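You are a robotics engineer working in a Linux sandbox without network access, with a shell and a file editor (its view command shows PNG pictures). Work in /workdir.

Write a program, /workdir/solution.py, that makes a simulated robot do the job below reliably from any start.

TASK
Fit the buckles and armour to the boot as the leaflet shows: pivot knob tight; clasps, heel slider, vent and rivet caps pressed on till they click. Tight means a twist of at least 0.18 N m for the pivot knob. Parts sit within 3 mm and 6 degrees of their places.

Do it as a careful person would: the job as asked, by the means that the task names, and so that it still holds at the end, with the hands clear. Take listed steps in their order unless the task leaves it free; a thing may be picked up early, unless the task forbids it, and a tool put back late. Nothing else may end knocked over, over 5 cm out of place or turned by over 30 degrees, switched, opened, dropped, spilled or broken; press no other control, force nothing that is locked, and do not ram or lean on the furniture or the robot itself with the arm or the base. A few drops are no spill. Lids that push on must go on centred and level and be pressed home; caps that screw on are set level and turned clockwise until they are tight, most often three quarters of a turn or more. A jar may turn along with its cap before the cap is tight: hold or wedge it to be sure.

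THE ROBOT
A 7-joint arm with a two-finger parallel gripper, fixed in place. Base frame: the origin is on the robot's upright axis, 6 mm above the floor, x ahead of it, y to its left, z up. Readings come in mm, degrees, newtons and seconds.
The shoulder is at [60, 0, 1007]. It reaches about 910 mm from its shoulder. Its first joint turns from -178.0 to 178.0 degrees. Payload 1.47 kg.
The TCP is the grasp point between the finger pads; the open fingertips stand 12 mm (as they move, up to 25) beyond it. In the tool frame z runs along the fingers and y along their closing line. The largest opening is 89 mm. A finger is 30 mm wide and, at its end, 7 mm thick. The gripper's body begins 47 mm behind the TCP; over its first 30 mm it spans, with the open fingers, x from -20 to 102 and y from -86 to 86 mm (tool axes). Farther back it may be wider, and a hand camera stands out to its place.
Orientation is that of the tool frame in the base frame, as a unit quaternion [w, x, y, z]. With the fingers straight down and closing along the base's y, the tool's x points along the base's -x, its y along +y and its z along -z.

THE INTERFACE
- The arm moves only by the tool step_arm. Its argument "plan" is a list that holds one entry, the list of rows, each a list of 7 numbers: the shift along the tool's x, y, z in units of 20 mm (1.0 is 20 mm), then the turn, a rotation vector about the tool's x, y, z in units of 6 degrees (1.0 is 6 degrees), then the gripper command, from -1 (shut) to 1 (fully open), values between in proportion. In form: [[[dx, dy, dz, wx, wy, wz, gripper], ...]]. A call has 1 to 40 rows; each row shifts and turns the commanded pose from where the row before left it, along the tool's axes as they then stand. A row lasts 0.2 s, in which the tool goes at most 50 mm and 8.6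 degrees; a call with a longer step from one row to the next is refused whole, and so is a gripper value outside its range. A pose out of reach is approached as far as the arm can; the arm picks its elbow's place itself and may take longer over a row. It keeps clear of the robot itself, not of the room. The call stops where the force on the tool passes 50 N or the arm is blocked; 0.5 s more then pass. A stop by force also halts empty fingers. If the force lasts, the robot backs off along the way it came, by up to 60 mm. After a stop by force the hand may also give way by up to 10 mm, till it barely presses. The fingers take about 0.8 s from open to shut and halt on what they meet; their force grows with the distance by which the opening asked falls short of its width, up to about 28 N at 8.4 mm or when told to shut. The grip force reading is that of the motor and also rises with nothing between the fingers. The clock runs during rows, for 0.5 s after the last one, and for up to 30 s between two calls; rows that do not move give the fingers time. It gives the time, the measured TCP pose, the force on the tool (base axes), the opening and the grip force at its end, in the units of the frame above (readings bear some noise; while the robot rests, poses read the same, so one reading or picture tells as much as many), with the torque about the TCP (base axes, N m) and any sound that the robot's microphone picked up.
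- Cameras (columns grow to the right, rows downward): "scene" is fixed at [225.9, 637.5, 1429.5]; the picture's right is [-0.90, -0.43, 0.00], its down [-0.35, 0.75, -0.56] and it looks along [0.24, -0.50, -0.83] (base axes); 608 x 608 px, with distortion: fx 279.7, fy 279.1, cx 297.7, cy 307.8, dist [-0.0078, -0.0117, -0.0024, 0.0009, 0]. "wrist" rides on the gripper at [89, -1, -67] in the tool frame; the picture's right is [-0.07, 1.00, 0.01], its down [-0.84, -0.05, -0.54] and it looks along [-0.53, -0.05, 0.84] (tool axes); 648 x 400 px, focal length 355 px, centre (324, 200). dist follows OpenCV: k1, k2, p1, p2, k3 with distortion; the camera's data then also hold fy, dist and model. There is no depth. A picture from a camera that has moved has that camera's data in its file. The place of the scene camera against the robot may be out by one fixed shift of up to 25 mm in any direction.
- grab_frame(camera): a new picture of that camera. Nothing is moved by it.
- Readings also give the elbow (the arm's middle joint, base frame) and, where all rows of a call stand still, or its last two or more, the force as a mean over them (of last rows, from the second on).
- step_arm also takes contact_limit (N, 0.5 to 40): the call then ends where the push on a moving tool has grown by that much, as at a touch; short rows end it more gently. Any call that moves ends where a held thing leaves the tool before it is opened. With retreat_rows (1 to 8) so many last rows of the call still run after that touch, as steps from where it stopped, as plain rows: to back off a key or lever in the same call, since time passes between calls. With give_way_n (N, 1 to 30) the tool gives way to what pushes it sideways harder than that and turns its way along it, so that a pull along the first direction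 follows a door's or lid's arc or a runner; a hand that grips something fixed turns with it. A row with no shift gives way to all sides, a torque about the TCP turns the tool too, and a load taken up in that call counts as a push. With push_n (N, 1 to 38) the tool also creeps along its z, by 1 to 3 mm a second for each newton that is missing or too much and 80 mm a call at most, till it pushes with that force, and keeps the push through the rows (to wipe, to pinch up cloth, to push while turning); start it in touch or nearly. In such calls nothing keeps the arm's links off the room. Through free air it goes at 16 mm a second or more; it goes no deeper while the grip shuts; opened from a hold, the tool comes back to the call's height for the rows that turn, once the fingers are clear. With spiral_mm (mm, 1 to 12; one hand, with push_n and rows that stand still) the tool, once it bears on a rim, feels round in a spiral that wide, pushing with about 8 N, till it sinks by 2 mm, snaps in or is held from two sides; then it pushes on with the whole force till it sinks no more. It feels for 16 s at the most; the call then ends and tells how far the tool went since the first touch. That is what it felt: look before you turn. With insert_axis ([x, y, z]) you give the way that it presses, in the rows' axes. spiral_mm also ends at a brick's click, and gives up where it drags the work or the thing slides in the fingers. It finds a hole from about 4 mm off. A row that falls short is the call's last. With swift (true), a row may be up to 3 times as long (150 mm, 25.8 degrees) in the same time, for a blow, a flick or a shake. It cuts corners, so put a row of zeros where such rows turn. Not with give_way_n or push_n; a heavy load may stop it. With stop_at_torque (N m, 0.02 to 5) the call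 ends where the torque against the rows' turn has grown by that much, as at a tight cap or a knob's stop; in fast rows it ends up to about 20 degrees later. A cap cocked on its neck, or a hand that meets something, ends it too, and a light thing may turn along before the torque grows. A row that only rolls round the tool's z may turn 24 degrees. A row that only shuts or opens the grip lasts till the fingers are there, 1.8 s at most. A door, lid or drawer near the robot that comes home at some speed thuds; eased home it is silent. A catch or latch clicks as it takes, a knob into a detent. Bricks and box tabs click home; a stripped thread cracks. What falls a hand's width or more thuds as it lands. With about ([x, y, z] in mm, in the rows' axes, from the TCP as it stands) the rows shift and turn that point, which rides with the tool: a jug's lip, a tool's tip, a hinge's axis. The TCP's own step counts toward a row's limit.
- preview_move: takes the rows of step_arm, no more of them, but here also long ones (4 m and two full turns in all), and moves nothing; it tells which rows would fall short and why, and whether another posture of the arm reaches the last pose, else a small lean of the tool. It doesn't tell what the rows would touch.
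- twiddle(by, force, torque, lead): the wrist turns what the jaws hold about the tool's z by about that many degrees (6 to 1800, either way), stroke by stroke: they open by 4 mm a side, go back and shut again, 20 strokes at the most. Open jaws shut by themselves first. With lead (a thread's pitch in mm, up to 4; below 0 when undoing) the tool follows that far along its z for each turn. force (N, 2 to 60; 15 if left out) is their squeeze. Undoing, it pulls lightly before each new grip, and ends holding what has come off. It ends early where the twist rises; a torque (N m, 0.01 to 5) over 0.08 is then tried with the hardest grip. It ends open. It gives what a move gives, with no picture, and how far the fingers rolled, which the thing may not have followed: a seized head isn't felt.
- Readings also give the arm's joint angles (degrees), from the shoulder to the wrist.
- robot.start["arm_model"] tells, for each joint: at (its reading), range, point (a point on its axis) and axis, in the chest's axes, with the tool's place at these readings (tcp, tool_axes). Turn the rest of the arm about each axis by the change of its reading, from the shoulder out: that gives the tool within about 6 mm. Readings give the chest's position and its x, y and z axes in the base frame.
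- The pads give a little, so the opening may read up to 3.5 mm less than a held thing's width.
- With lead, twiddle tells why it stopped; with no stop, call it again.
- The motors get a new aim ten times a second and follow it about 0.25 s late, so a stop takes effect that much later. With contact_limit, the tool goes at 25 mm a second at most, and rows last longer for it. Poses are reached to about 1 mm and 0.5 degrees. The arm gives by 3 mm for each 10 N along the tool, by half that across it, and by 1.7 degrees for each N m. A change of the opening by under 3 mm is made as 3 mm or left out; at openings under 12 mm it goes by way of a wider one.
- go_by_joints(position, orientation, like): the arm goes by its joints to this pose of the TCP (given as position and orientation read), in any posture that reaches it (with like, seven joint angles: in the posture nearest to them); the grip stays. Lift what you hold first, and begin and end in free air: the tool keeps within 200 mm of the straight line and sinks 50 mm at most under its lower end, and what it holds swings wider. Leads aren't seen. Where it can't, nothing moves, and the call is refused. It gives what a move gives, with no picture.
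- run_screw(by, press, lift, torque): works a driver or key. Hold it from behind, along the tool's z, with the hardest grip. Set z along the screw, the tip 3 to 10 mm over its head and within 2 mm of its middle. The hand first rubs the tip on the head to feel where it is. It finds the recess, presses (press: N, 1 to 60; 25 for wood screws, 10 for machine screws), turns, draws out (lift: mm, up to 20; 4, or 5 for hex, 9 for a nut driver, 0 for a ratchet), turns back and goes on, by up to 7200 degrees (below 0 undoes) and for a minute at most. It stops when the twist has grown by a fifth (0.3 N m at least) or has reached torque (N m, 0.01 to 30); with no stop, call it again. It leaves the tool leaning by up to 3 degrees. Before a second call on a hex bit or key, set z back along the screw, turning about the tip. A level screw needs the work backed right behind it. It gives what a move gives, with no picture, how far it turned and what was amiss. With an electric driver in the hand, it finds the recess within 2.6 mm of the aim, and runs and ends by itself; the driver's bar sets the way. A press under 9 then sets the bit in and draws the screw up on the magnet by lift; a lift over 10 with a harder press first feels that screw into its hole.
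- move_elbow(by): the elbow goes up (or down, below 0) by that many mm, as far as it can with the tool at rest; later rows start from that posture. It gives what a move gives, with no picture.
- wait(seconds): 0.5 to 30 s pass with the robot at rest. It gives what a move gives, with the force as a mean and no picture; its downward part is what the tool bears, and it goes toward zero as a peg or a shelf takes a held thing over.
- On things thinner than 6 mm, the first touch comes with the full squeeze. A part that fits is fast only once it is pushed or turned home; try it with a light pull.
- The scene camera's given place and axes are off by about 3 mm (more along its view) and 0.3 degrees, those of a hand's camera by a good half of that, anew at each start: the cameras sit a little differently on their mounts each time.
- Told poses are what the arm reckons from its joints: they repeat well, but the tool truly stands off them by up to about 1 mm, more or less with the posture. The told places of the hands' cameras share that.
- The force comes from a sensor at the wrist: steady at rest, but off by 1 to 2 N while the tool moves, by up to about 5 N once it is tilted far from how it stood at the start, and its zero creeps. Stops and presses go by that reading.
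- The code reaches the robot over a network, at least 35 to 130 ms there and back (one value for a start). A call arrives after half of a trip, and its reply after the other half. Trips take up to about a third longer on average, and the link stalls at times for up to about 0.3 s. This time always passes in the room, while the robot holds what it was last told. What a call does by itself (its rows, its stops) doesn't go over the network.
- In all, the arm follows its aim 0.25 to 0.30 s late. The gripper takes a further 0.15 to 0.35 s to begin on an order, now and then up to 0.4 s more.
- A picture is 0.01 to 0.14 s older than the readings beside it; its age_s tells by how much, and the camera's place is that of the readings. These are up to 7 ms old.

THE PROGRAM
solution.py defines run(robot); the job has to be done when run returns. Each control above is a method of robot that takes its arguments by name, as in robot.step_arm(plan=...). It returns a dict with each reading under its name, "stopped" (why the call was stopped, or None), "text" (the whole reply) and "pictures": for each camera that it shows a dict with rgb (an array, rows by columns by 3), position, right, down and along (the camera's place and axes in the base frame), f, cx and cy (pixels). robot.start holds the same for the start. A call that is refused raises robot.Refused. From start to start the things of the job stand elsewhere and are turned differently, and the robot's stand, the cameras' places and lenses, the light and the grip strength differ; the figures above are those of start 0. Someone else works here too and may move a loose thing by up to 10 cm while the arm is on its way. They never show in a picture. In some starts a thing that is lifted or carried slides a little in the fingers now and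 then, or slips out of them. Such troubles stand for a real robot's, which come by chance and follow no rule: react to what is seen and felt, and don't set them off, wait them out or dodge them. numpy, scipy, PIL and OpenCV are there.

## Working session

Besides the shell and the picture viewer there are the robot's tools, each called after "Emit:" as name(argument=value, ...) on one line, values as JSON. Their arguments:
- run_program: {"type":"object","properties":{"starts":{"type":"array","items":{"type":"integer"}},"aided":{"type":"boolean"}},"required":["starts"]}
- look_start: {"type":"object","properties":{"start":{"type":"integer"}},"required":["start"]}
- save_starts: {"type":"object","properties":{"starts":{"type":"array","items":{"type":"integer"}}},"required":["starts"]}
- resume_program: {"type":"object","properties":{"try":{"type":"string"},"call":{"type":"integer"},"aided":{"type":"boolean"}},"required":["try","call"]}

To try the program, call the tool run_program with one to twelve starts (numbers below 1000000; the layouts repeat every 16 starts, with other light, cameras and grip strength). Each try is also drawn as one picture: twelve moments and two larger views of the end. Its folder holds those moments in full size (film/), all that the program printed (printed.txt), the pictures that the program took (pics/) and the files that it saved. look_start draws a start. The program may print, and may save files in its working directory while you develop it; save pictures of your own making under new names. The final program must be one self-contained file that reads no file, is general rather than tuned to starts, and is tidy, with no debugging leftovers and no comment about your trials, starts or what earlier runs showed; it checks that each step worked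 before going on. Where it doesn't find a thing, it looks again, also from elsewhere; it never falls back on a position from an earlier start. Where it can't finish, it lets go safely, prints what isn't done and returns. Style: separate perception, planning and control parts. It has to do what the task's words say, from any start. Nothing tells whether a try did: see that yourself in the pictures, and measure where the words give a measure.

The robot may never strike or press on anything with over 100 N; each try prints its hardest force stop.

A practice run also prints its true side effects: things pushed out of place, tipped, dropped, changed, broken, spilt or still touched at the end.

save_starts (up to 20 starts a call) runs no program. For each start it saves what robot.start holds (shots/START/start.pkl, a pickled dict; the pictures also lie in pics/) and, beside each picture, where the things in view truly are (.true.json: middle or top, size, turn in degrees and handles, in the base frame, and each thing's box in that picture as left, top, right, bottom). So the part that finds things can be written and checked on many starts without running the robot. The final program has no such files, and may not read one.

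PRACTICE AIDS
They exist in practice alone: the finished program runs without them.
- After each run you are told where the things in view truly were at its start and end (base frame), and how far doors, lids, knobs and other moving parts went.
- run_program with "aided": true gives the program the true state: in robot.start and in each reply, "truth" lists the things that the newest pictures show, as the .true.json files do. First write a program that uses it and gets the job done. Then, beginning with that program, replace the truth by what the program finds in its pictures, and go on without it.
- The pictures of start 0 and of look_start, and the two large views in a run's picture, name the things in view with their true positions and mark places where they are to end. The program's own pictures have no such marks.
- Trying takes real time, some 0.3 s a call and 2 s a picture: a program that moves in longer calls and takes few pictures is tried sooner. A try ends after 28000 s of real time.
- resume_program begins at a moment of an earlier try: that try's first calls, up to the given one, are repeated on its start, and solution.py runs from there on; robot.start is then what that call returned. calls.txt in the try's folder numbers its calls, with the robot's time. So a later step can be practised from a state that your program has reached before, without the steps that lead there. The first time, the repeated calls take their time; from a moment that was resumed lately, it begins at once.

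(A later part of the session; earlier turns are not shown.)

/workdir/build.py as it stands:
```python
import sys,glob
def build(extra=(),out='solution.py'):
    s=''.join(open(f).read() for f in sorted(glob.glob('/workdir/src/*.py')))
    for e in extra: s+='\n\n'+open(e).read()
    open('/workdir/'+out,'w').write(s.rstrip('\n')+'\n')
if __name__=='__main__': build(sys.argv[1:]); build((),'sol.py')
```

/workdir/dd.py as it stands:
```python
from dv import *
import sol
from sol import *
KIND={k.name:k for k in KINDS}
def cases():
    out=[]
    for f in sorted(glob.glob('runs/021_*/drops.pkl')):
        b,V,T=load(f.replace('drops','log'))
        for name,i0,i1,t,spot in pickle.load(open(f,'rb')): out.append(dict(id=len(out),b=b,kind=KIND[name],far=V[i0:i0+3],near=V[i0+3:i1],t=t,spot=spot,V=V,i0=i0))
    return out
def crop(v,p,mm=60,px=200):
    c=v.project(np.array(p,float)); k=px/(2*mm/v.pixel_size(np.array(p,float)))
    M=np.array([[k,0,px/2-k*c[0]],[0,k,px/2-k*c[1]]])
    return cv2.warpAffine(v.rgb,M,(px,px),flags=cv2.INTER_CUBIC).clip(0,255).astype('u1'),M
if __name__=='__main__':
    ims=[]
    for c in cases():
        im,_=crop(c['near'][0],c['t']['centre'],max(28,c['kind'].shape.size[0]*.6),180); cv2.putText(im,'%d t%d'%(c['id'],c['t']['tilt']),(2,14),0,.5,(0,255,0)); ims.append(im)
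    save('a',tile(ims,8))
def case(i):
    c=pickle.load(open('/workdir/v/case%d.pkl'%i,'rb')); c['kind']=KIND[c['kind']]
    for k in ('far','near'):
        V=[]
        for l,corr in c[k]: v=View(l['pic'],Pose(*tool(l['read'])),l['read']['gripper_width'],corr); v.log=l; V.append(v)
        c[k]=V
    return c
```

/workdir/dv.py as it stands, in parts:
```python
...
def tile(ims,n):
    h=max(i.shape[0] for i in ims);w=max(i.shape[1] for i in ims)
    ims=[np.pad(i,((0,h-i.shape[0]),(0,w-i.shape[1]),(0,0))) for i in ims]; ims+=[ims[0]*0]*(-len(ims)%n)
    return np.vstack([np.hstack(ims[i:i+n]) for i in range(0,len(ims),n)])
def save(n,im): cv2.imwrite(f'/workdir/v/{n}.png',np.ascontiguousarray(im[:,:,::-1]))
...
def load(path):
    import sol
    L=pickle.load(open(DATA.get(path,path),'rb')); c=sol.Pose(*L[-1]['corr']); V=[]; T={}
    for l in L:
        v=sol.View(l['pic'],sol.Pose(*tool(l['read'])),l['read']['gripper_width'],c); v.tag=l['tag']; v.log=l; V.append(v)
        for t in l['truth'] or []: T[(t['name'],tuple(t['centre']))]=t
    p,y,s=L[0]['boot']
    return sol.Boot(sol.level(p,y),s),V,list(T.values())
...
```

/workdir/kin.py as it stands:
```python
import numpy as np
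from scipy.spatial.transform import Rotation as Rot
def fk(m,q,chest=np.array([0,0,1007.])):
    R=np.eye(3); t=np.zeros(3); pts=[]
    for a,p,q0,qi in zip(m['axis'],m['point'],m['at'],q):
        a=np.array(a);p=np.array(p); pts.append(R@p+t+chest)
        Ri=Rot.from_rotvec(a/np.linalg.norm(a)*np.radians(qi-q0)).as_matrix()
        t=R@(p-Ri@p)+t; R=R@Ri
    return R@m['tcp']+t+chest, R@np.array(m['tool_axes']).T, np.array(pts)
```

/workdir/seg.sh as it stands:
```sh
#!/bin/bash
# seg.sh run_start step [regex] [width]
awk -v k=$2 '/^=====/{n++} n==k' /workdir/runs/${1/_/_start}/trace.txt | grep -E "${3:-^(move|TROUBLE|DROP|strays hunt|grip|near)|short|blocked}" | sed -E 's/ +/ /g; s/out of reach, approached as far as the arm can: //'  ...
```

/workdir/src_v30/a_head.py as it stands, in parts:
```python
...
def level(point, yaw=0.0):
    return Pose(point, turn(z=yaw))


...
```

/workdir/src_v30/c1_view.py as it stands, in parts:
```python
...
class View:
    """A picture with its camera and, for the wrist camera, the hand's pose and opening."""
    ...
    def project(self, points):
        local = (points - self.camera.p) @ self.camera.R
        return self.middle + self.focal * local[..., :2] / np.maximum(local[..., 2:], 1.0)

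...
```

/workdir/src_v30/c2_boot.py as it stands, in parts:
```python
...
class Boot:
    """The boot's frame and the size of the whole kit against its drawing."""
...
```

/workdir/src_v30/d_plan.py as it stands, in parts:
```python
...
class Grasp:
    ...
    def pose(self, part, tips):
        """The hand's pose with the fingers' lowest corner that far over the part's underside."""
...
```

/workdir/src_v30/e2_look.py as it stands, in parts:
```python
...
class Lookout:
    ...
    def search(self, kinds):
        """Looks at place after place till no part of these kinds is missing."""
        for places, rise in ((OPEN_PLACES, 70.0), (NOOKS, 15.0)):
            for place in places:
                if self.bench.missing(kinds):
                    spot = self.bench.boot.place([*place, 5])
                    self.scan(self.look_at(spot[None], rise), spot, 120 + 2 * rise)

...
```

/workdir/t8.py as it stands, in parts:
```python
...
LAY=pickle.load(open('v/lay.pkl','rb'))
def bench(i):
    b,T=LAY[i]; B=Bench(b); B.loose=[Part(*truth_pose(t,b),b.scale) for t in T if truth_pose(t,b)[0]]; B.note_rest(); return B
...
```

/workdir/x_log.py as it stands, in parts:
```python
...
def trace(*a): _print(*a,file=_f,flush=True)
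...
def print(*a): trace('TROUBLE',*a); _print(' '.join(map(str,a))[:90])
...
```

```bash
cd /workdir && for r in 029_start1 029_start2 029_start7 029_start12; do echo == $r; grep -c "out of reach" runs/$r/trace.txt; grep "out of reach" runs/$r/trace.txt | awk '{n=substr($1,2)+0; if (n>last+60) print; last=n}' | cut -c1-330 | head -6; done; echo; for r in runs/02[0368]_start*; do c=$(grep -c "out of reach" $r/trace.txt); [ $c -gt 0 ] && echo $r $c; done
```

```text
== 029_start1
165
#160 get_clear/raise_elbow 0 {'by': 300} [238.0, 396.6, 854.5] F [0.1, -0.4, -0.2] w 0.0 22.9 [27, -5, 47, 150, -95, 28, 124] out of reach, approached as far as the arm can: row 1
#405 travel/raise_elbow 0 {'by': 300} [272.1, 298.0, 951.5] F [0.1, 0.2, -0.2] w 26.3 0.0 [-51, -1, 139, 136, -57, 89, 142] out of reach, approached as far as the arm can: row 1
#1835 travel/raise_elbow 0 {'by': 300} [345.4, 372.0, 951.5] F [-1.2, 0.4, 1.2] w 88.8 0.0 [97, 1, -45, 119, 1, 61, -8] out of reach, approached as far as the arm can: row 1
#2110 travel/raise_elbow 0 {'by': 300} [157.0, 380.8, 941.6] F [-1.5, 0.6, 0.6] w 33.9 0.1 [52, -4, 54, 139, -59, 76, 135] out of reach, approached as far as the arm can: row 1
#2406 travel/raise_elbow 0 {'by': 300} [282.6, 301.2, 942.2] F [-1.4, 0.7, 1.1] w 25.2 0.1 [7, -26, 33, 144, 41, 60, 80] out of reach, approached as far as the arm can: row 1 | stops so far: 1, the hardest at 83 N
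#3151 travel/raise_elbow 0 {'by': 300} [391.7, 239.0, 941.7] F [-1.9, 1.6, 0.7] w 37.5 28.3 [17, -22, 38, 153, -69, 43, 123] out of reach, approached as far as the arm can: row 1 | stops so far: 1, the hardest at 83 N
== 029_start2
29
#753 go/follow 21  [309.1, 356.3, 940.4] F [1.0, -0.2, -0.2] w 15.5 27.7 [46, 44, 43, 84, 128, -94, -175] out of reach, approached as far as the arm can: row 17 (row 17: joint 6, 7 at its end (1 is at the shoulder); short by 3.0 mm and 5.0 degrees)
#905 travel/raise_elbow 0 {'by': 300} [337.7, 271.5, 930.2] F [1.1, -0.3, -0.2] w 15.8 27.5 [95, -20, -48, 136, -17, 58, -166] out of reach, approached as far as the arm can: row 1
#1607 travel/raise_elbow 0 {'by': 300} [651.4, -1.1, 928.3] F [0.2, -0.2, 0.5] w 76.6 0.0 [-32, 62, 36, 48, 17, 104, -142] out of reach, approached as far as the arm can: row 1
== 029_start7
56
#620 travel/raise_elbow 0 {'by': 300} [260.8, 332.0, 954.7] F [0.2, 0.7, -1.0] w 62.4 0.0 [-57, 12, 142, 136, -52, 77, 129] out of reach, approached as far as the arm can: row 1
#918 go/follow 40  [99.5, 165.9, 954.8] F [0.4, 0.7, -1.0] w 25.6 0.1 [-60, 43, 175, 157, -26, 97, 105] out of reach, approached as far as the arm can: row 40 (row 40: the arm would meet the robot's body; short by 6.0 mm and 2.0 degrees)
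#1012 go/follow 40  [98.3, 165.3, 954.7] F [0.3, 1.1, -0.8] w 25.6 0.0 [-60, 43, 175, 157, -26, 97, 104] out of reach, approached as far as the arm can: row 40 (row 40: the arm would meet the robot's body; short by 6.0 mm and 2.0 degrees)
#1101 go/follow 40  [98.5, 164.9, 954.5] F [0.8, 1.4, -1.3] w 25.6 0.1 [-60, 42, 176, 157, -26, 97, 105] out of reach, approached as far as the arm can: row 40 (row 40: the arm would meet the robot's body; short by 6.0 mm and 2.0 degrees)
#1195 go/follow 40  [99.5, 165.6, 954.4] F [0.4, 0.8, -0.9] w 25.6 0.1 [-60, 43, 175, 157, -26, 97, 104] out of reach, approached as far as the arm can: row 40 (row 40: the arm would meet the robot's body; short by 6.0 mm and 2.0 degrees)
#1306 go/follow 40  [98.8, 165.3, 954.8] F [0.7, 1.0, -1.3] w 25.6 0.0 [-60, 43, 176, 157, -26, 97, 105] out of reach, approached as far as the arm can: row 40 (row 40: the arm would meet the robot's body; short by 6.0 mm and 2.0 degrees)
== 029_start12
6
#138 travel/raise_elbow 0 {'by': 300} [181.6, 394.0, 943.4] F [-1.4, 2.0, 0.4] w 34.0 0.0 [76, -13, -24, 145, 60, 56, -121] out of reach, approached as far as the arm can: row 1
#504 go/follow 18  [2.7, 414.8, 943.2] F [0.9, -0.2, 0.8] w 60.5 0.1 [88, -2, 25, 126, -31, 69, 71] out of reach, approached as far as the arm can: row 9 (row 9: the arm would meet the robot's body; short by 25.0 mm and 6.0 degrees)
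#2198 travel/raise_elbow 0 {'by': 300} [631.4, -35.2, 943.5] F [-1.4, 1.8, 0.7] w 35.3 0.0 [-40, 26, 18, 105, 61, 71, -125] out of reach, approached as far as the arm can: row 1 | hardest press of base, trunk or arm so far: 46 N | stops so far: 2
#3533 get_clear/raise_elbow 0 {'by': 300} [424.1, 355.5, 946.3] F [-1.5, -0.4, 1.1] w 38.3 0.1 [170, -16, -120, 109, -15, 64, -92] out of reach, approached as far as the arm can: row 1 | hardest press of base, trunk or arm so far: 46 N | stops so far: 2
#3649 travel/raise_elbow 0 {'by': 300} [272.2, 330.7, 943.0] F [1.2, -0.4, 2.4] w 54.7 0.0 [18, 6, 69, 131, -56, 87, 139] out of reach, approached as far as the arm can: row 1 | hardest press of base, trunk or arm so far: 46 N | stops so far: 2

runs/023_start11 1
runs/023_start12 8
runs/026_start2 1
runs/026_start27 2
runs/026_start28 2
runs/026_start3 11
runs/026_start4 1
runs/028_start18 4
runs/028_start19 2
runs/028_start20 1
runs/028_start22 1
runs/028_start24 3
runs/028_start43 2
```

```bash
cd /workdir && grep -n "hardest press of base" runs/029_start12/trace.txt | head -1 | cut -c1-400; n=$(grep -n "hardest press of base" runs/029_start12/trace.txt | head -1 | cut -d: -f1); sed -n "$((n-14)),$((n+4))p" runs/029_start12/trace.txt | cut -c1-330; echo; grep -l "hardest press of base" runs/0*/trace.txt; echo; sed -n '/^#748/,/^#757/p' runs/029_start2/trace.txt | cut -c1-260
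```

```text
2691:#2163 go/follow 21  [653.2, -36.7, 951.8] F [-1.9, 1.7, 0.7] w 42.8 0.0 [-38, 48, 27, 67, 32, 93, -116] the wrist leant on something, up to 47 N | hardest press of base, trunk or arm so far: 46 N | stops so far: 1 | stopped in row 21: the arm was blocked
#2152 set_opening/follow 1  [653.0, 49.9, 778.2] F [0.3, -0.1, 1.8] w 34.7 0.0 [36, 48, -23, 89, -28, 59, -59] 
#2153 go/follow 7  [649.9, 79.1, 946.6] F [0.4, -0.4, 1.7] w 34.7 0.1 [39, 36, -23, 81, -28, 78, -68] 
#2154 go/follow 19  [595.2, 34.4, 953.2] F [-0.8, -0.1, 0.3] w 34.7 0.1 [33, 4, -30, 121, 2, 40, 0] 
#2155 look_at/travel 0  [594.6, 34.9, 952.7] F [-0.7, -0.2, 0.4] w 34.7 0.0 [15, 3, -11, 121, 1, 40, 1] 
#2156 pic 578
#2157 go/follow 3  [651.3, -42.2, 953.3] F [-1.1, -0.1, 0.4] w 34.7 0.1 [6, 25, -13, 86, 6, 69, -10] 
#2158 look_at/travel 0  [650.7, -43.1, 953.2] F [-1.1, 0.0, 0.4] w 34.7 0.2 [-3, 24, -1, 87, 1, 69, -7] 
#2159 pic 579
#2160 go/follow 5  [645.6, 117.8, 953.6] F [-1.2, -0.1, 0.2] w 34.7 0.0 [9, 26, 3, 85, -1, 69, 10] 
#2161 pic 580
strays examine [ 345. -185.   20.] [ vent 0.77 t178 [360, -200, 6] A T d0.6 t180] 3s
settled [ vent 0.77 t178 [360, -200, 6] A T d0.6 t180]
move fetch [ vent 0.77 t178 [360, -200, 6] A T d0.6 t180] y0+0 t58 l0 a-11 w26 c30 0s
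#2162 set_opening/follow 1  [645.3, 118.1, 953.2] F [-1.3, 0.1, 0.4] w 42.8 0.0 [9, 26, 3, 85, -1, 69, 10] 
#2163 go/follow 21  [653.2, -36.7, 951.8] F [-1.9, 1.7, 0.7] w 42.8 0.0 [-38, 48, 27, 67, 32, 93, -116] the wrist leant on something, up to 47 N | hardest press of base, trunk or arm so far: 46 N | stops so far: 1 | stopped in row 21: the arm was blocked
TROUBLE air vent: stopped in row 21: the arm was blocked; the commanded pose is now the measured one
#2164 go/follow 1  [653.3, -36.6, 951.7] F [-2.2, 1.8, 0.6] w 42.8 0.1 [-38, 48, 27, 67, 32, 93, -116] hardest press of base, trunk or arm so far: 46 N | stops so far: 1
#2165 go/follow 25  [596.3, 15.9, 953.4] F [-0.8, -0.4, 0.5] w 42.8 0.1 [-10, 3, 12, 121, -2, 40, 3] hardest press of base, trunk or arm so far: 46 N | stops so far: 1
#2166 look_at/travel 0  [596.2, 15.7, 953.0] F [-0.7, -0.3, 0.4] w 42.8 0.1 [-10, 3, 12, 121, -2, 40, 3] hardest press of base, trunk or arm so far: 46 N | stops so far: 1

runs/029_start12/trace.txt

#748 go/follow 6 {'contact_limit': 4.0} [408.2, 411.9, 885.5] F [0.6, 0.2, -0.1] w 37.6 0.0 [60, 25, 12, 137, 57, -51, -35] 
#749 feel/follow 10 {'contact_limit': 2.5} [407.6, 412.1, 881.0] F [0.4, -0.3, 0.8] w 37.6 0.1 [60, 25, 12, 137, 56, -51, -34] stopped in row 6: touch
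#750 go/follow 1  [407.8, 412.0, 881.9] F [0.5, -0.2, 0.2] w 37.6 0.0 [60, 25, 12, 137, 57, -51, -34] 
#751 set_opening/follow 1  [407.7, 411.7, 883.0] F [-0.3, -0.4, 2.6] w 15.8 27.9 [60, 25, 11, 137, 57, -51, -35] 
grip -6.01 27.9 tips 5.4
low None 0s
#752 go/follow 3  [372.7, 396.0, 934.2] F [0.4, -0.3, -0.1] w 15.5 27.7 [63, 13, 14, 142, 69, -49, -44] 
#753 go/follow 21  [309.1, 356.3, 940.4] F [1.0, -0.2, -0.2] w 15.5 27.7 [46, 44, 43, 84, 128, -94, -175] out of reach, approached as far as the arm can: row 17 (row 17: joint 6, 7 at its end (1 is at the shoulder); short by 3.0 mm and 5.0 degrees)
#754 go/follow 4  [308.8, 355.8, 940.4] F [0.9, -0.1, -0.2] w 15.5 27.5 [46, 44, 43, 84, 128, -95, -176] out of reach, approached as far as the arm can: row 1 (row 1: joint 6, 7 at its end (1 is at the shoulder); short by 5.0 mm and 7.0 degrees)
TROUBLE buckle clasp: the arm fell short
#755 go/follow 2  [305.8, 357.1, 943.6] F [1.1, -0.1, -0.2] w 15.5 27.7 [46, 44, 43, 84, 128, -95, -175] out of reach, approached as far as the arm can: row 1 (row 1: joint 6, 7 at its end (1 is at the shoulder); short by 16.0 mm and 0.0 degrees)
#756 go/follow 1  [305.8, 357.1, 943.5] F [1.1, 0.0, -0.2] w 15.5 28.2 [46, 44, 43, 84, 128, -95, -175] 
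low None 0s
#757 go/follow 1  [305.8, 357.1, 943.5] F [1.0, -0.1, -0.1] w 15.5 27.7 [46, 44, 43, 84, 128, -95, -175] 
```

```bash
cd /workdir && ls shots/12 shots/12/pics; cat > t37.py <<'E'
import pickle,numpy as np
from kin import fk
s=pickle.load(open('shots/12/start.pkl','rb')); m=s['arm_model']
p,R,pts=fk(m,[-38, 48, 27, 67, 32, 93, -116]); np.set_printoptions(precision=0,suppress=True); print(p,R.round(2).tolist()); print(pts)
E
python3 t37.py; grep -m2 -E "^boot|^survey" runs/029_start12/trace.txt | cut -c1-200; python3 -c "
import json,glob
for f in glob.glob('/workdir/shots/12/pics/*scene*.true.json'):
    for t in json.load(open(f)): print({k:v for k,v in t.items() if k!='box'}) if not any(w in t['name'] for w in ('strap','buckle','cap','slider','ankle')) else None
"
```

```text
shots/12:
pics
start.pkl

shots/12/pics:
000_scene.json
000_scene.png
000_scene.true.json
000_wrist.json
000_wrist.png
000_wrist.true.json
[651. -36. 954.] [[-0.05, 0.99, -0.09], [0.54, 0.1, 0.83], [0.84, -0.01, -0.54]]
[[  60.    0. 1007.]
 [  60.    0. 1007.]
 [ 232. -134. 1203.]
 [ 271. -135. 1168.]
 [ 605. -231. 1117.]
 [ 605. -231. 1117.]
 [ 665. -161. 1035.]]
boot [496.1  394.99 736.87] -38.5 1.0277 [-1.43 -1.03  0.82] [-0.22 -0.03  0.05]
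survey 2583 [strap 0.95 t0 [-394, -120, 14] T d0.6 t0] [strap 0.94 t0 [-439, -140, 14] T d0.5 t0] [strap 0.94 t0 [-348, -99, 14] T d0.6 t0] [frame 0.93 t0 [-165, -103, 5] T d0.9 t0] [frame 0.86 t0 [34Traceback (most recent call last):
  File "<string>", line 4, in <module>
    for t in json.load(open(f)): print({k:v for k,v in t.items() if k!='box'}) if not any(w in t['name'] for w in ('strap','buckle','cap','slider','ankle')) else None
                                                                                      ~~~^^^^^^^^^^^^^^^^^^^^^^^^^^^^^^^^^^^^^^^^^^^^^^^^^^^^^^^^^^^^^^^^^^^
  File "<string>", line 4, in <genexpr>
    for t in json.load(open(f)): print({k:v for k,v in t.items() if k!='box'}) if not any(w in t['name'] for w in ('strap','buckle','cap','slider','ankle')) else None
                                                                                               ~^^^^^^^^
TypeError: string indices must be integers, not 'str'
```

View /workdir/shots/12/pics/000_scene.png

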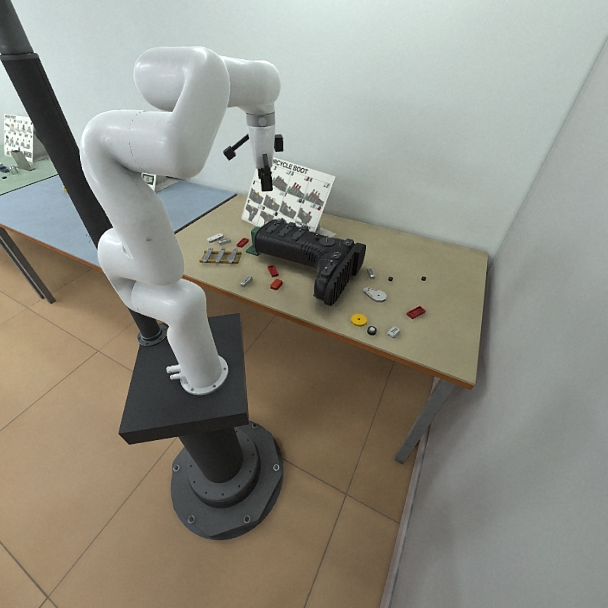

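```bash
cd /workdir; sed -n 1,25p t8.py; cat > t38.py <<'E'
from t8 import *
from dv import tile,save
ims=[]
for i in range(16):
    B=bench(i); b=B.boot
    s=pickle.load(open(f'shots/{i}/start.pkl','rb')); v=View(s['pictures']['scene']); im=v.rgb.astype('u1').copy()
    for x in range(-800,801,200):
        for y in (-300,0,300):
            u=v.project(b.pose([x,y,0])).round().astype(int); cv2.circle(im,tuple(map(int,u)),2,(255,0,255) if x else (0,255,0),-1)
    ims.append(cv2.resize(im[40:520],None,fx=.8,fy=.8,interpolation=cv2.INTER_AREA))
save('a',tile(ims,4))
E
python3 build.py && python3 t38.py
```

```text
from dd import *
import time,sys,os
if not os.path.exists('v/lay.pkl'):
    D=dict(DATA); D.update({11:'runs/009_start11/log.pkl',15:'runs/009_start15/log.pkl'}); out={}
    for i in sorted(D): b,V,T=load(D[i]); out[i]=(b,T)
    pickle.dump(out,open('v/lay.pkl','wb'))
LAY=pickle.load(open('v/lay.pkl','rb'))
def bench(i):
    b,T=LAY[i]; B=Bench(b); B.loose=[Part(*truth_pose(t,b),b.scale) for t in T if truth_pose(t,b)[0]]; B.note_rest(); return B
def gs(g): return 'y%d%+d t%d l%d a%d'%(g.yaw,g.skew,g.tilt,g.lean,g.along)
if __name__=='__main__':
  for i in LAY:
    B=bench(i); b=B.boot; out=[]; t=time.time(); n=0
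    for k,pl in STEPS:
        P=[p for p in B.loose if p.kind is k]
        if not P: continue
        G=[best_grasp(B,p,fitting_grasps(p),4) for p in P]; j=np.argmax([g is not None for g in G]); p=P[j]
        if not G[j]:
            g=best_grasp(B,p,moving_grasps(p),2); n+=1
            c=g and clearance(g.pose(p,1),g.opening,B.obstacles(p.pose.p[2],p)); B.loose.remove(p)
            f=g and free_spot(B,g.pose(p,1),p.moved(g.pose(p,1).inverse()),g.opening)
            if not g or not f or c<9 or g.lean or g.skew or g.along: out.append('%s r%d '%(p.kind.name.replace(' slider','').split()[-1],radius(p.centre))+('NONE' if not g else gs(g)+' c%d d%s'%(c,f and int(norm(f.p-p.centre)))))
        else: B.loose.remove(p)
        B.fitted.append(Part(k,B.seat(pl),b.scale))
    print(i,n,'%.0fs'%(time.time()-t),' | '.join(out),flush=True)Traceback (most recent call last):
  File "/workdir/t38.py", line 5, in <module>
    B=bench(i); b=B.boot
  File "/workdir/t8.py", line 9, in bench
    b,T=LAY[i]; B=Bench(b); B.loose=[Part(*truth_pose(t,b),b.scale) for t in T if truth_pose(t,b)[0]]; B.note_rest(); return B
        ~~~^^^
KeyError: 0
```

View /workdir/v/a.png

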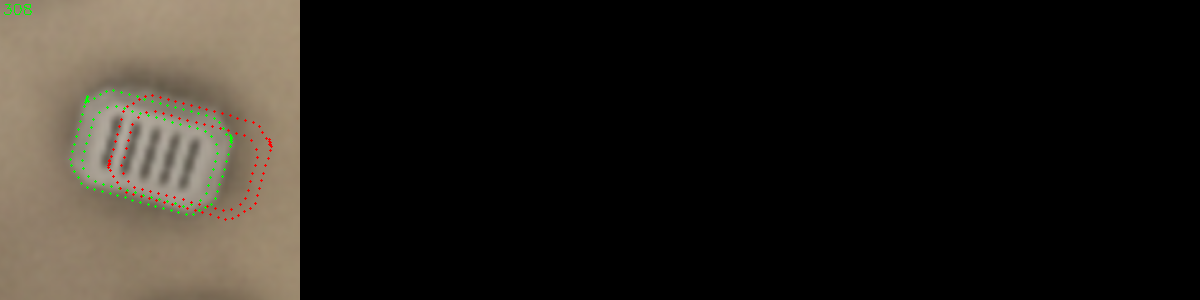

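```bash
cd /workdir && cat > t38.py <<'E'
from t8 import *
from dv import tile,save
import glob,re
ims=[]; BO={}
for f in sorted(glob.glob('runs/0*_start*/trace.txt')):
    i=int(re.search(r'start(\d+)',f)[1]); l=[l for l in open(f) if l.startswith('boot [')]
    if l and i<16:
        n=list(map(float,re.findall(r'-?\d+\.?\d*',l[0]))); BO[i]=Boot(level(n[:3],n[3]),n[4])
pickle.dump(BO,open('v/boots.pkl','wb')); print(sorted(BO),sorted(LAY))
for i in range(16):
    s=pickle.load(open(f'shots/{i}/start.pkl','rb')); v=View(s['pictures']['scene']); im=v.rgb.astype('u1').copy()
    if i in BO:
      for x in range(-800,801,200):
        for y in (-300,0,300):
            u=v.project(BO[i].pose([x,y,0])).round().astype(int); cv2.circle(im,tuple(map(int,u)),2,(255,0,255) if x else (0,255,0),-1)
    ims.append(cv2.resize(im[40:520],None,fx=.8,fy=.8,interpolation=cv2.INTER_AREA))
save('a',tile(ims,4))
E
python3 t38.py
```

```text
[0, 1, 2, 3, 4, 5, 6, 7, 8, 9, 10, 11, 12, 13, 14, 15] [1, 2, 3, 4, 5, 6, 7, 8, 9, 10, 11, 12, 13, 14, 15]
```

View /workdir/v/a.png

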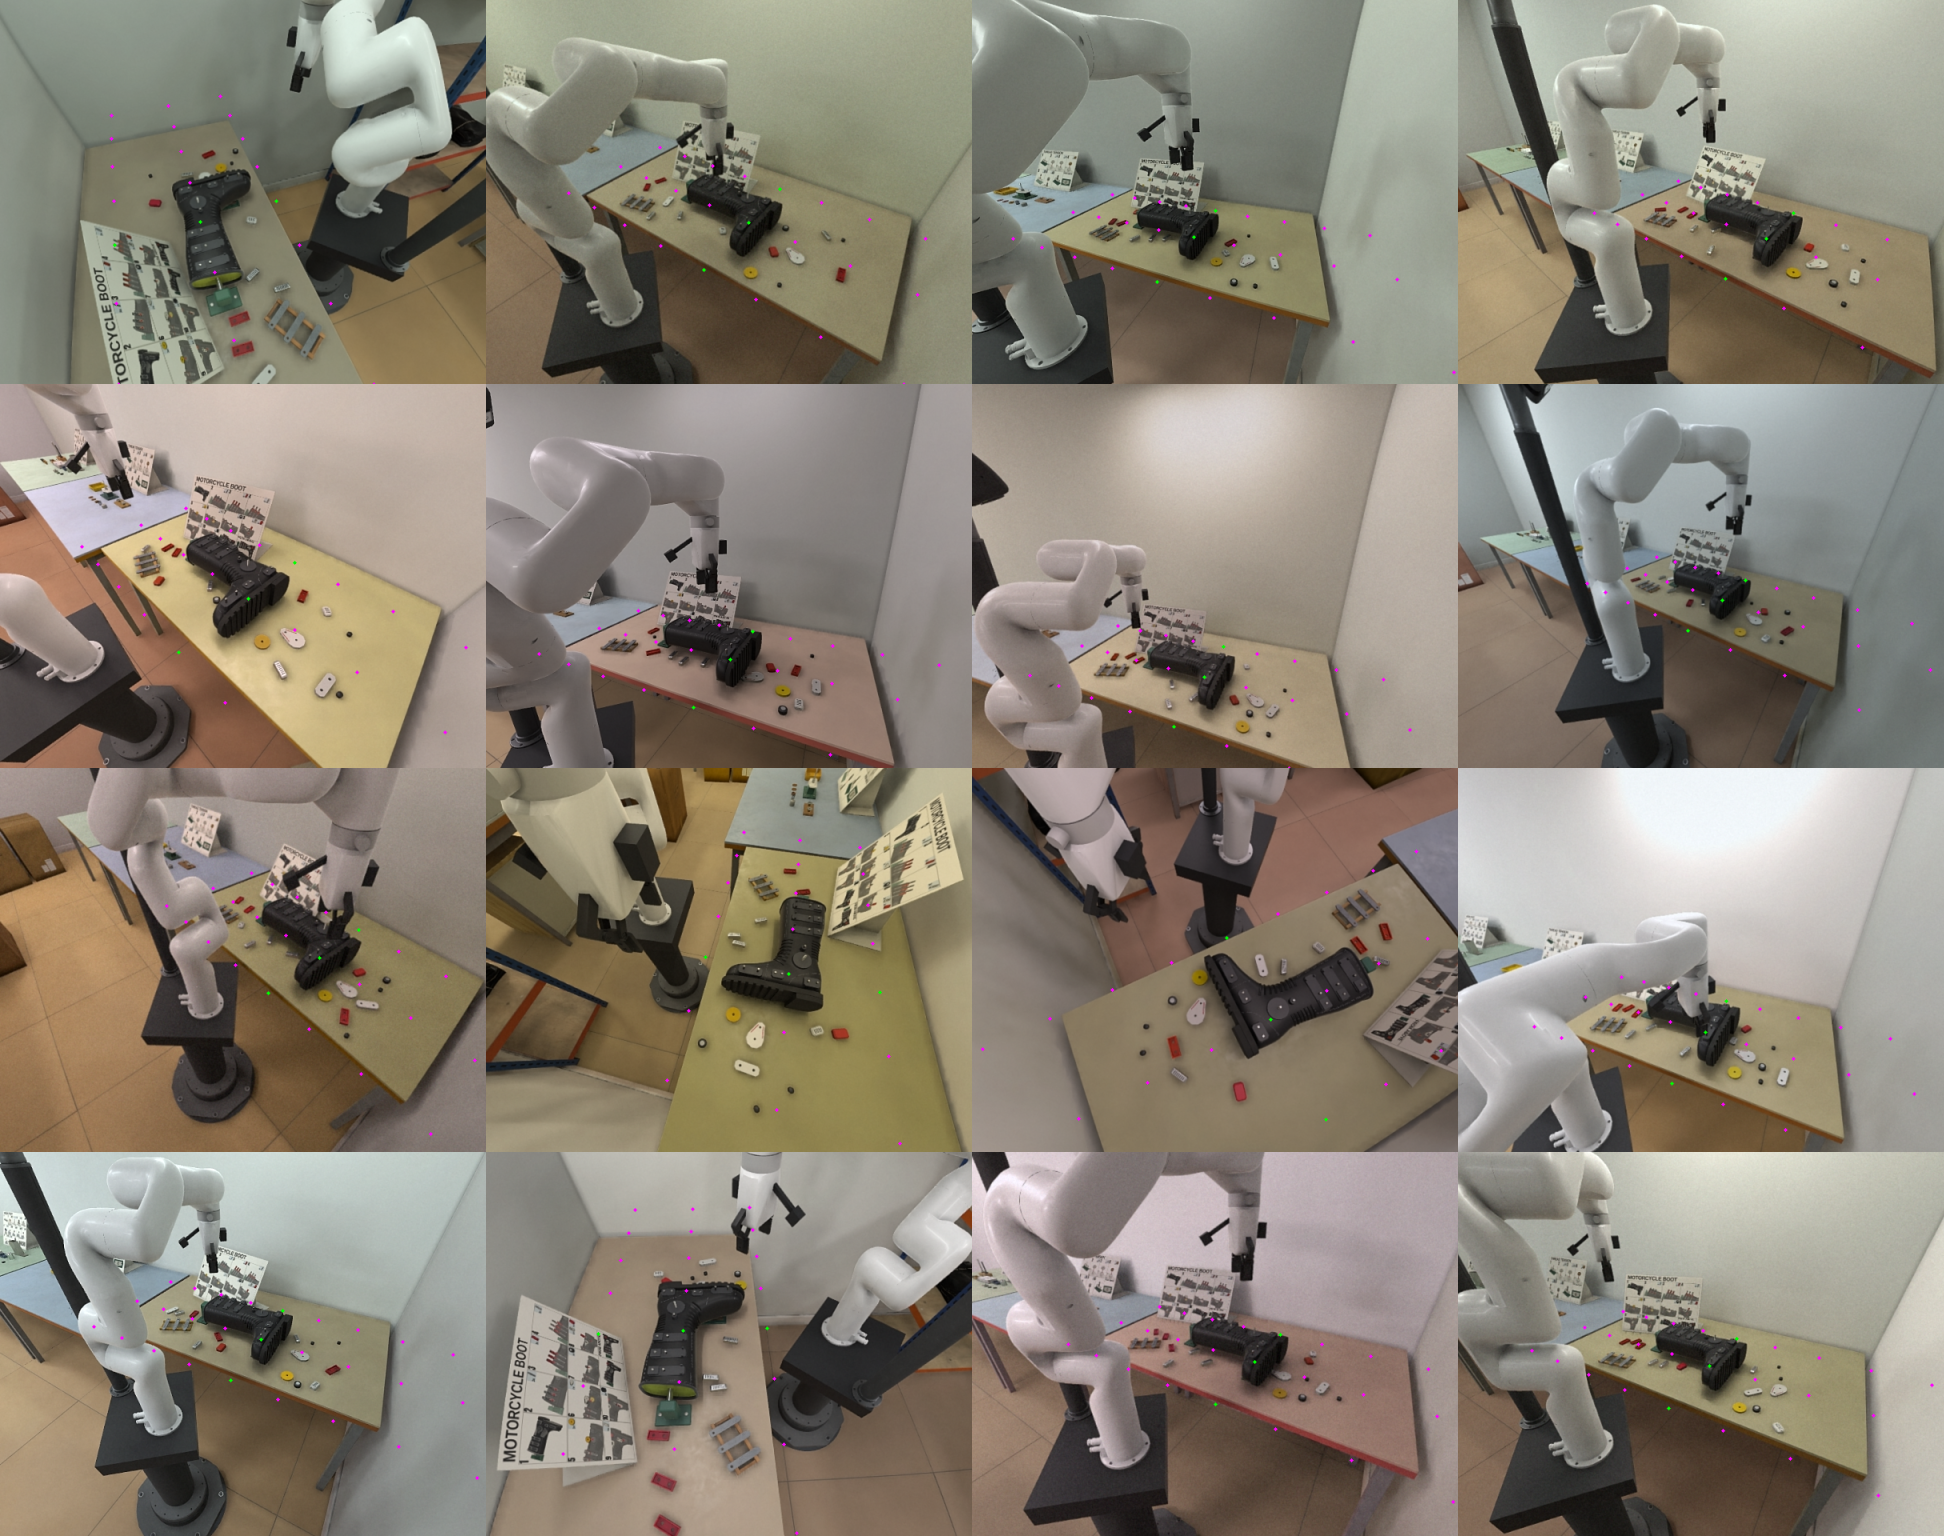

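```bash
cd /workdir && grep -H "^move drag" runs/0*/trace.txt | sed 's/runs.//; s/.trace.txt//' | awk '{k=$1 $3 $4; if (c[k]++<3) print}' | cut -c1-190; echo; ./seg.sh 029_12 6 "^[^#]|heard|stopped|spiral" 170 | head -70
```

```text
029_start1:move drag [strap 0.35 t0 [26, -96, 7]] None 2s
029_start1:move drag [frame 0.81 t0 [-256, 82, 16] T d9.8 t0] None 1s
029_start1:move drag [frame 0.82 t0 [-256, 83, 16] T d9.8 t0] None 1s
029_start1:move drag [frame 0.80 t0 [-256, 83, 16] T d9.9 t0] None 1s
029_start1:move drag [frame 0.82 t0 [-257, 83, 16] T d9.8 t0] None 1s
029_start1:move drag [frame 0.80 t0 [-257, 82, 16] T d9.8 t0] None 1s
029_start1:move drag [frame 0.83 t0 [-256, 83, 16] T d9.8 t0] None 1s
029_start1:move drag [frame 0.81 t0 [-256, 83, 16] T d9.8 t0] None 1s
029_start1:move drag [frame 0.81 t0 [-256, 83, 16] T d9.8 t0] None 1s
029_start1:move drag [frame 0.80 t0 [-256, 83, 16] T d9.8 t0] None 1s
029_start1:move drag [frame 0.83 t0 [-257, 82, 16] T d9.8 t0] None 1s
029_start1:move drag [frame 0.82 t0 [-257, 83, 16] T d9.8 t0] None 1s
029_start1:move drag [frame 0.83 t0 [-257, 82, 16] T d9.9 t0] None 1s
029_start1:move drag [frame 0.84 t0 [-257, 82, 16] T d9.9 t0] None 1s
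029_start12:move drag [clasp 0.59 t179 [96, -12, 124] A] None 0s
029_start12:move drag [clasp 0.47 t178 [96, -11, 124] A] None 0s
029_start12:move drag [clasp 0.49 t179 [96, -14, 124] A] None 0s
029_start12:move drag [clasp 0.60 t178 [96, -14, 124] A] None 0s
029_start12:move drag [clasp 0.55 t179 [96, -16, 124] A] None 0s
029_start12:move drag [clasp 0.51 t178 [96, -16, 124] A] None 0s
029_start12:move drag [clasp 0.56 t178 [96, -15, 124] A] None 0s
029_start12:move drag [clasp 0.40 t179 [96, -18, 124] A] None 0s
029_start12:move drag [clasp 0.58 t179 [96, -19, 124] A] None 0s
029_start12:move drag [lider 0.84 t0 [-11, -132, 16] T d11.8 t0] y180+300 t-30 l0 a0 w0 c13 1s

===== buckle frame
move fetch [frame 0.94 t0 [-378, 5, 5] T d0.6 t0] y90+0 t0 l0 a0 w59 c14 0s
near 0.52 [0.02 0.01 0. ] [frame 0.52 t0 [-378, 5, 5] T d0.6 t0]
#222 feel/follow 13 {'contact_limit': 2.5} [196.3, 641.2, 753.7] F [0.1, -0.3, 0.9] w 75.6 0.4 [76, 51, 4, 76, -3, 52, -66] stopped in row 12: touch
grip 0.2 27.3 tips 1.1
low 67 0s
#229 feel/follow 8 {'contact_limit': 3.0} [149.5, 426.9, 759.0] F [-0.1, 0.0, 0.9] w 59.6 27.2 [74, 16, 4, 136, -3, 28, -66] stopped in row 8: touch
near 0.46 [ 0.12 -0.21 0. ] [frame 0.46 t0 [-283, -186, 5] T d0.8 t0]
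#240 feel/follow 10 {'contact_limit': 2.5} [149.8, 426.8, 760.6] F [0.0, 0.1, 0.8] w 43.2 0.0 [80, 16, -2, 136, 1, 28, -160] stopped in row 8: touch
grip 0.01 28.1 tips 0.8
DROP buckle frame [-126. 11. 208.]
TROUBLE buckle frame: DROP
strays hunt [-113. 28. 58.] [frame 0.78 t28 [-133, 0, 131] A T d0.8 t29] 11s
strays examine [-133. -0. 131.] [frame 0.60 t28 [-133, -1, 131] A T d0.5 t29] 3s
settled [frame 0.60 t28 [-133, -1, 131] A T d0.5 t29]
strays examine [-133. -1. 131.] [frame 0.62 t28 [-133, -1, 131] A T d0.6 t29] 3s
settled [frame 0.62 t28 [-133, -1, 131] A T d0.6 t29]
move fetch [frame 0.62 t28 [-133, -1, 131] A T d0.6 t29] y0+15 t-12 l0 a-17 w31 c11 0s
near 0.34 [-0.05 0.19 -0.09] [frame 0.34 t28 [-133, -1, 131] A T d0.7 t29]
#272 feel/follow 11 {'contact_limit': 2.5} [375.6, 466.2, 893.5] F [0.0, -0.5, 1.4] w 48.1 0.3 [63, 32, -9, 84, 4, 76, -7] stopped in row 8: touch
TROUBLE buckle frame: the fingers missed it
strays examine [-133. -1. 131.] [frame 0.56 t6 [-140, 3, 127] A T d0.6 t8] 3s
settled [frame 0.56 t6 [-140, 3, 127] A T d0.6 t8]
move fetch [frame 0.56 t6 [-140, 3, 127] A T d0.6 t8] y90+0 t-12 l0 a0 w59 c3 1s
near 0.64 [0.09 0.34 0.01] [frame 0.64 t6 [-140, 3, 127] A T d0.6 t8]
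#289 feel/follow 13 {'contact_limit': 2.5} [387.6, 485.0, 883.8] F [1.0, -0.4, 1.0] w 76.0 0.2 [60, 28, 0, 93, -13, 62, -72] stopped in row 9: touch
grip 0.2 27.1 tips 4.4
low None 0s
#297 feel/follow 7 {'contact_limit': 3.0} [149.0, 426.9, 765.8] F [0.6, -0.5, 1.1] w 59.6 28.2 [72, 18, 13, 131, -36, 40, -47] stopped in row 7: touch
strays examine [-283. -185. 6.] [frame 0.88 t0 [-282, -185, 6] A T d1.1 t0] 5s
settled [frame 0.93 t0 [-282, -185, 5] T d0.8 t0]
near 0.51 [ 0.02 -0.28 0. ] [frame 0.51 t0 [-282, -185, 5] T d1.0 t0]
#313 feel/follow 10 {'contact_limit': 2.5} [150.3, 426.1, 760.5] F [0.1, -0.3, 0.6] w 43.6 0.0 [82, 16, -4, 136, 2, 28, 5] stopped in row 7: touch
grip 0.31 27.7 tips 0.7
hover 0.56 [ 0.03 -0. 25.63] 1.3 T [ 0.4 -0.6 0.4] tilt 0
drift [ 0.07 -0.03] 6
#322 feel/follow 36 {'contact_limit': 6.0} [423.5, 489.1, 893.6] F [0.1, -0.6, 1.1] w 25.6 27.4 [52, 31, 2, 87, -1, 62, 3] stopped in row 36: touch
gap [-0.36 -0.26 0.72]
gap [-0.36 -0.26 0.72]
gap [-0.36 -0.26 0.72]
check 0.89 [-0.19 -0.41 -0. ] -0.19 T [-0.1 0.2 0. ] tilt 0
```

```bash
cd /workdir && for s in 7 8; do ./seg.sh 029_12 $s "^(move|TROUBLE|DROP|strays hunt|grip|gap|=====)|heard|spiral" 200 | head -24; done;  ./seg.sh 029_12 5 "^(move|TROUBLE|DROP|strays hunt|grip|gap|=====|check)|heard|spiral" 200 | tail -5; grep -A14 "^move drag .lider" runs/029_start12/trace.txt | cut -c1-160; grep -A60 "^move drag .lider" runs/029_start12/trace.txt | grep -v "^#" | cut -c1-160
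```

```text
===== buckle clasp
move fetch [clasp 0.74 t0 [160, 47, 8] T d0.5 t0] y0+0 t45 l0 a-15 w17 c14 1s
grip 0.33 27.5 tips 0.5
grip 0.33 27.4 tips 7.3
DROP buckle clasp [ 4. -19. 206.]
TROUBLE buckle clasp: DROP
strays hunt [-107. 5. 58.] [clasp 0.70 t2 [9, -16, 130] A T d2.0 t0] [clasp 0.43 t96 [-5, -12, 129] A T d12.9 t0] [clasp 0.43 t79 [-200, -161, 38] A] 9s
move fetch [clasp 0.54 t2 [9, -16, 131] A T d2.0 t0] y90+0 t0 l0 a0 w51 c21 0s
grip -0.29 27.8 tips 0.4
grip 0.33 27.7 tips 7.5
#422 set_on/push 3 {'push_n': 38.0, 'spiral_mm': 3} [338.7, 556.2, 905.4] F [-1.3, -2.9, 2.6] w 17.6 27.9 [61, 32, 3, 84, 0, 63, 12] the tool went since the first touch: [-0.1, -1.0, -1.5] | heard: sn
gap [-0.38 0.19 -0.34]
===== buckle clasp
grip 0.33 27.5 tips 8.0
#438 fit/attempt 6 [316.2, 558.0, 949.3] F [-0.1, 0.0, 0.5] w 25.6 0.0 [60, 29, 7, 80, -4, 71, 23] heard: thud
DROP buckle clasp [-341. -5. 205.]
TROUBLE buckle clasp: DROP
strays hunt [-235. 15. 58.] [clasp 0.51 t175 [-386, -3, 7] A T d1.3 t180] 11s
move fetch [clasp 0.85 t178 [-386, -3, 7] A T d1.2 t180] y90+0 t-22 l0 a5 w51 c18 1s
grip 0.31 27.3 tips 2.3
TROUBLE buckle clasp: the arm fell short
grip 0.33 27.6 tips 7.4
#523 set_on/push 3 {'push_n': 38.0, 'spiral_mm': 3} [381.3, 522.4, 905.4] F [0.4, 0.1, 0.7] w 17.6 27.9 [63, 30, -6, 87, 5, 62, 4] the tool went since the first touch: [-0.4, -1.1, -1.5] | heard: snap
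gap [-0.68 0.31 -0.44]
grip 0.01 27.6 tips 0.4
gap [ 0.43 -0.32 -0.58]
gap [ 0.43 -0.32 -0.58]
gap [ 0.43 -0.32 -0.58]
check 0.86 [ 0.19 -0.04 0. ] -0.14 T [0.4 0.6 0. ] tilt 0
move drag [lider 0.84 t0 [-11, -132, 16] T d11.8 t0] y180+300 t-30 l0 a0 w0 c13 1s
#3706 set_opening/follow 1  [369.7, 283.7, 943.4] F [-1.3, 0.0, 1.0] w 0.0 22.4 [53, -14, -10, 137, -4, 48, 5] hardest press of base, trunk or arm so far: 46 N 
#3707 go/follow 22  [379.4, 298.6, 943.3] F [-0.3, -0.5, 1.1] w 0.0 23.1 [64, -14, -11, 141, -42, 44, -92] hardest press of base, trunk or arm so far: 46 N | st
#3708 go/follow 6  [380.3, 298.1, 815.5] F [-0.4, -0.5, 1.4] w 0.0 22.5 [59, 5, -11, 144, -62, 26, -70] hardest press of base, trunk or arm so far: 46 N | stops
#3709 feel/follow 14 {'contact_limit': 3.0} [402.2, 295.6, 779.9] F [-0.5, -0.4, 1.2] w 0.0 22.5 [58, 13, -13, 140, -70, 21, -63] hardest press of base, trunk o
#3710 feel/follow 7 {'contact_limit': 3.0} [402.2, 296.0, 776.6] F [-0.3, -0.5, 1.7] w 0.0 21.8 [58, 14, -13, 140, -71, 21, -62] hardest press of base, trunk or
#3711 go/follow 13  [357.6, 301.1, 776.4] F [0.8, -0.4, 5.6] w 0.0 22.2 [61, 10, -10, 144, -71, 24, -57] hardest press of base, trunk or arm so far: 46 N | stop
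#3712 go/follow 7  [333.1, 302.8, 942.8] F [-0.3, -0.6, 1.2] w 0.0 22.8 [65, -18, -5, 145, -40, 48, -88] hardest press of base, trunk or arm so far: 46 N | stop
#3713 go/follow 21  [349.7, 286.3, 952.7] F [-1.5, -0.5, 0.3] w 0.0 22.6 [51, -17, -6, 139, -3, 50, 4] hardest press of base, trunk or arm so far: 46 N | stops 
#3714 pic 866
#3715 go/follow 8  [341.1, 231.0, 952.9] F [-1.2, -0.3, 0.9] w 0.0 22.4 [42, -24, 1, 144, -7, 55, 53] hardest press of base, trunk or arm so far: 46 N | stops s
#3716 pic 867
#3717 go/follow 15  [282.9, 261.4, 953.2] F [-1.9, 0.0, 1.0] w 0.0 22.8 [67, -30, -19, 148, -5, 55, -40] hardest press of base, trunk or arm so far: 46 N | stop
#3718 look_at/travel 0  [283.6, 262.1, 953.4] F [-1.7, 0.2, 0.8] w 0.0 22.6 [14, -32, 29, 146, 25, 60, -65] hardest press of base, trunk or arm so far: 46 N | s
#3719 pic 868
move drag [lider 0.84 t0 [-11, -132, 16] T d11.8 t0] y180+300 t-30 l0 a0 w0 c13 1s
strays examine [ -29. -144.    5.] [lider 0.90 t0 [-49, -156, 5] A T d0.5 t0] 2s
settled [lider 0.89 t0 [-49, -156, 5] T d0.7 t0]
near 0.7 [-0.03  0.01  0.  ] [lider 0.70 t0 [-49, -156, 5] T d0.7 t0]
grip -0.25 28.1 tips 0.7
hover 0.7 [ 0.28 -0.   25.63] -0.93 T [-0.3  0.4  0.3] tilt 1
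drift [ 0.   -0.07] 11
gap [ 0.64 -0.41 -0.62]
gap [ 0.64 -0.41 -0.62]
gap [ 0.64 -0.41 -0.62]
check 0.88 [0.   0.02 0.  ] -0.43 T [-0.  -0.2 -0.1] tilt 0
===== rivet cap
move fetch [t cap 0.97 t0 [231, 53, 6] T d0.5 t0] y30+0 t12 l0 a0 w15 c30 0s
near 0.73 [ 0.22 -0.01  0.  ] [t cap 0.73 t0 [232, 53, 6] T d0.7 t0]
grip 0.17 28.1 tips 0.6
low 72 0s
```

```bash
cd /workdir && ls runs/029_start12/pics | head -5; ls runs/029_start12/pics | wc -l; sed -n '/^#246/,/^#330/p' runs/029_start12/trace.txt | grep pic | tr '\n' ' '; sed -n '/^#515/,/^#525/p' runs/029_start12/trace.txt | grep pic
```

```text
000_scene.json
000_scene.png
000_wrist.json
000_wrist.png
001_wrist.json
2068
#249 pic 56 #251 pic 57 #253 pic 58 #255 pic 59 #257 pic 60 #259 pic 61 #261 pic 62 #263 pic 63 #265 pic 64 #269 pic 65 #278 pic 66 #280 pic 67 #282 pic 68 #286 pic 69 #302 pic 70 #304 pic 71 #306 pic 72 #310 pic 73 #320 pic 74 #325 pic 75 #328 pic 76 #2465 pic 632 #2467 pic 633 #2469 pic 634 #2474 pic 635 #2489 pic 636 #2492 pic 637 #2494 pic 638 #2499 pic 639 #2515 pic 640 #2517 pic 641 #2519 pic 642 #2524 pic 643 #2539 pic 644 #2542 pic 645 #2544 pic 646 #2548 pic 647 #2563 pic 648 #2565 pic 649 #2567 pic 650 #2572 pic 651 #2586 pic 652 #2588 pic 653 #2590 pic 654 #2594 pic 655 #2609 pic 656 #2611 pic 657 #2613 pic 658 #2617 pic 659 #2632 pic 660 #2634 pic 661 #2636 pic 662 #2641 pic 663 #2656 pic 664 #2658 pic 665 #2660 pic 666 #2665 pic 667 #2681 pic 668 #2684 pic 669 #2686 pic 670 #2691 pic 671 #2705 pic 672 #2708 pic 673 #2710 pic 674 #2714 pic 675 #2729 pic 676 #2731 pic 677 #2734 pic 678 #2739 pic 679 #2753 pic 680 #2755 pic 681 #2757 pic 682 #2761 pic 683 #2776 pic 684 #2779 pic 685 #2781 pic 686 #2786 pic 687 #2800 pic 688 #2802 pic 689 #2804 pic 690 #2808 pic 691 #2823 pic 692 #2825 pic 693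 #2827 pic 694 #2832 pic 695 #2848 pic 696 #2851 pic 697 #2853 pic 698 #2858 pic 699 #2873 pic 700 #2876 pic 701 #2878 pic 702 #2883 pic 703 #2897 pic 704 #2900 pic 705 #2902 pic 706 #2906 pic 707 #2921 pic 708 #2923 pic 709 #2926 pic 710 #2931 pic 711 #2946 pic 712 #2949 pic 713 #2951 pic 714 #2955 pic 715 #2970 pic 716 #2972 pic 717 #2974 pic 718 #2979 pic 719 #2993 pic 720 #2996 pic 721 #2998 pic 722 #3003 pic 723 #3018 pic 724 #3020 pic 725 #3022 pic 726 #3026 pic 727 #3041 pic 728 #3044 pic 729 #3046 pic 730 #3051 pic 731 #3066 pic 732 #3069 pic 733 #3071 pic 734 #3076 pic 735 #3091 pic 736 #3094 pic 737 #3096 pic 738 #3101 pic 739 #3115 pic 740 #3118 pic 741 #3120 pic 742 #3124 pic 743 #3139 pic 744 #3141 pic 745 #3143 pic 746 #3148 pic 747 #3162 pic 748 #3164 pic 749 #3166 pic 750 #3170 pic 751 #3186 pic 752 #3188 pic 753 #3190 pic 754 #3195 pic 755 #3209 pic 756 #3211 pic 757 #3213 pic 758 #3218 pic 759 #3233 pic 760 #3235 pic 761 #3237 pic 762 #3242 pic 763 #3257 pic 764 #3259 pic 765 #3261 pic 766 #3266 pic 767 #3281 pic 768 #3284 pic 769 #3286 pic 770 #3291 pic 771 #520 pic 117
```

```bash
cd /workdir && python3 -c "
import cv2,numpy as np
ims=[cv2.imread('runs/029_start12/pics/%03d_wrist.png'%(n+2)) for n in (59,66,69,76)]
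cv2.imwrite('v/a.png',np.vstack([np.hstack(ims[:2]),np.hstack(ims[2:])]))"
```

```text
[ WARN:0@0.011] global loadsave.cpp:275 findDecoder imread_('runs/029_start12/pics/061_wrist.png'): can't open/read file: check file path/integrity
[ WARN:0@0.023] global loadsave.cpp:275 findDecoder imread_('runs/029_start12/pics/071_wrist.png'): can't open/read file: check file path/integrity
[ WARN:0@0.023] global loadsave.cpp:275 findDecoder imread_('runs/029_start12/pics/078_wrist.png'): can't open/read file: check file path/integrity
Traceback (most recent call last):
  File "<string>", line 4, in <module>
    cv2.imwrite('v/a.png',np.vstack([np.hstack(ims[:2]),np.hstack(ims[2:])]))
                                     ~~~~~~~~~^^^^^^^^^
ValueError: all the input arrays must have same number of dimensions, but the array at index 0 has 1 dimension(s) and the array at index 1 has 3 dimension(s)
```

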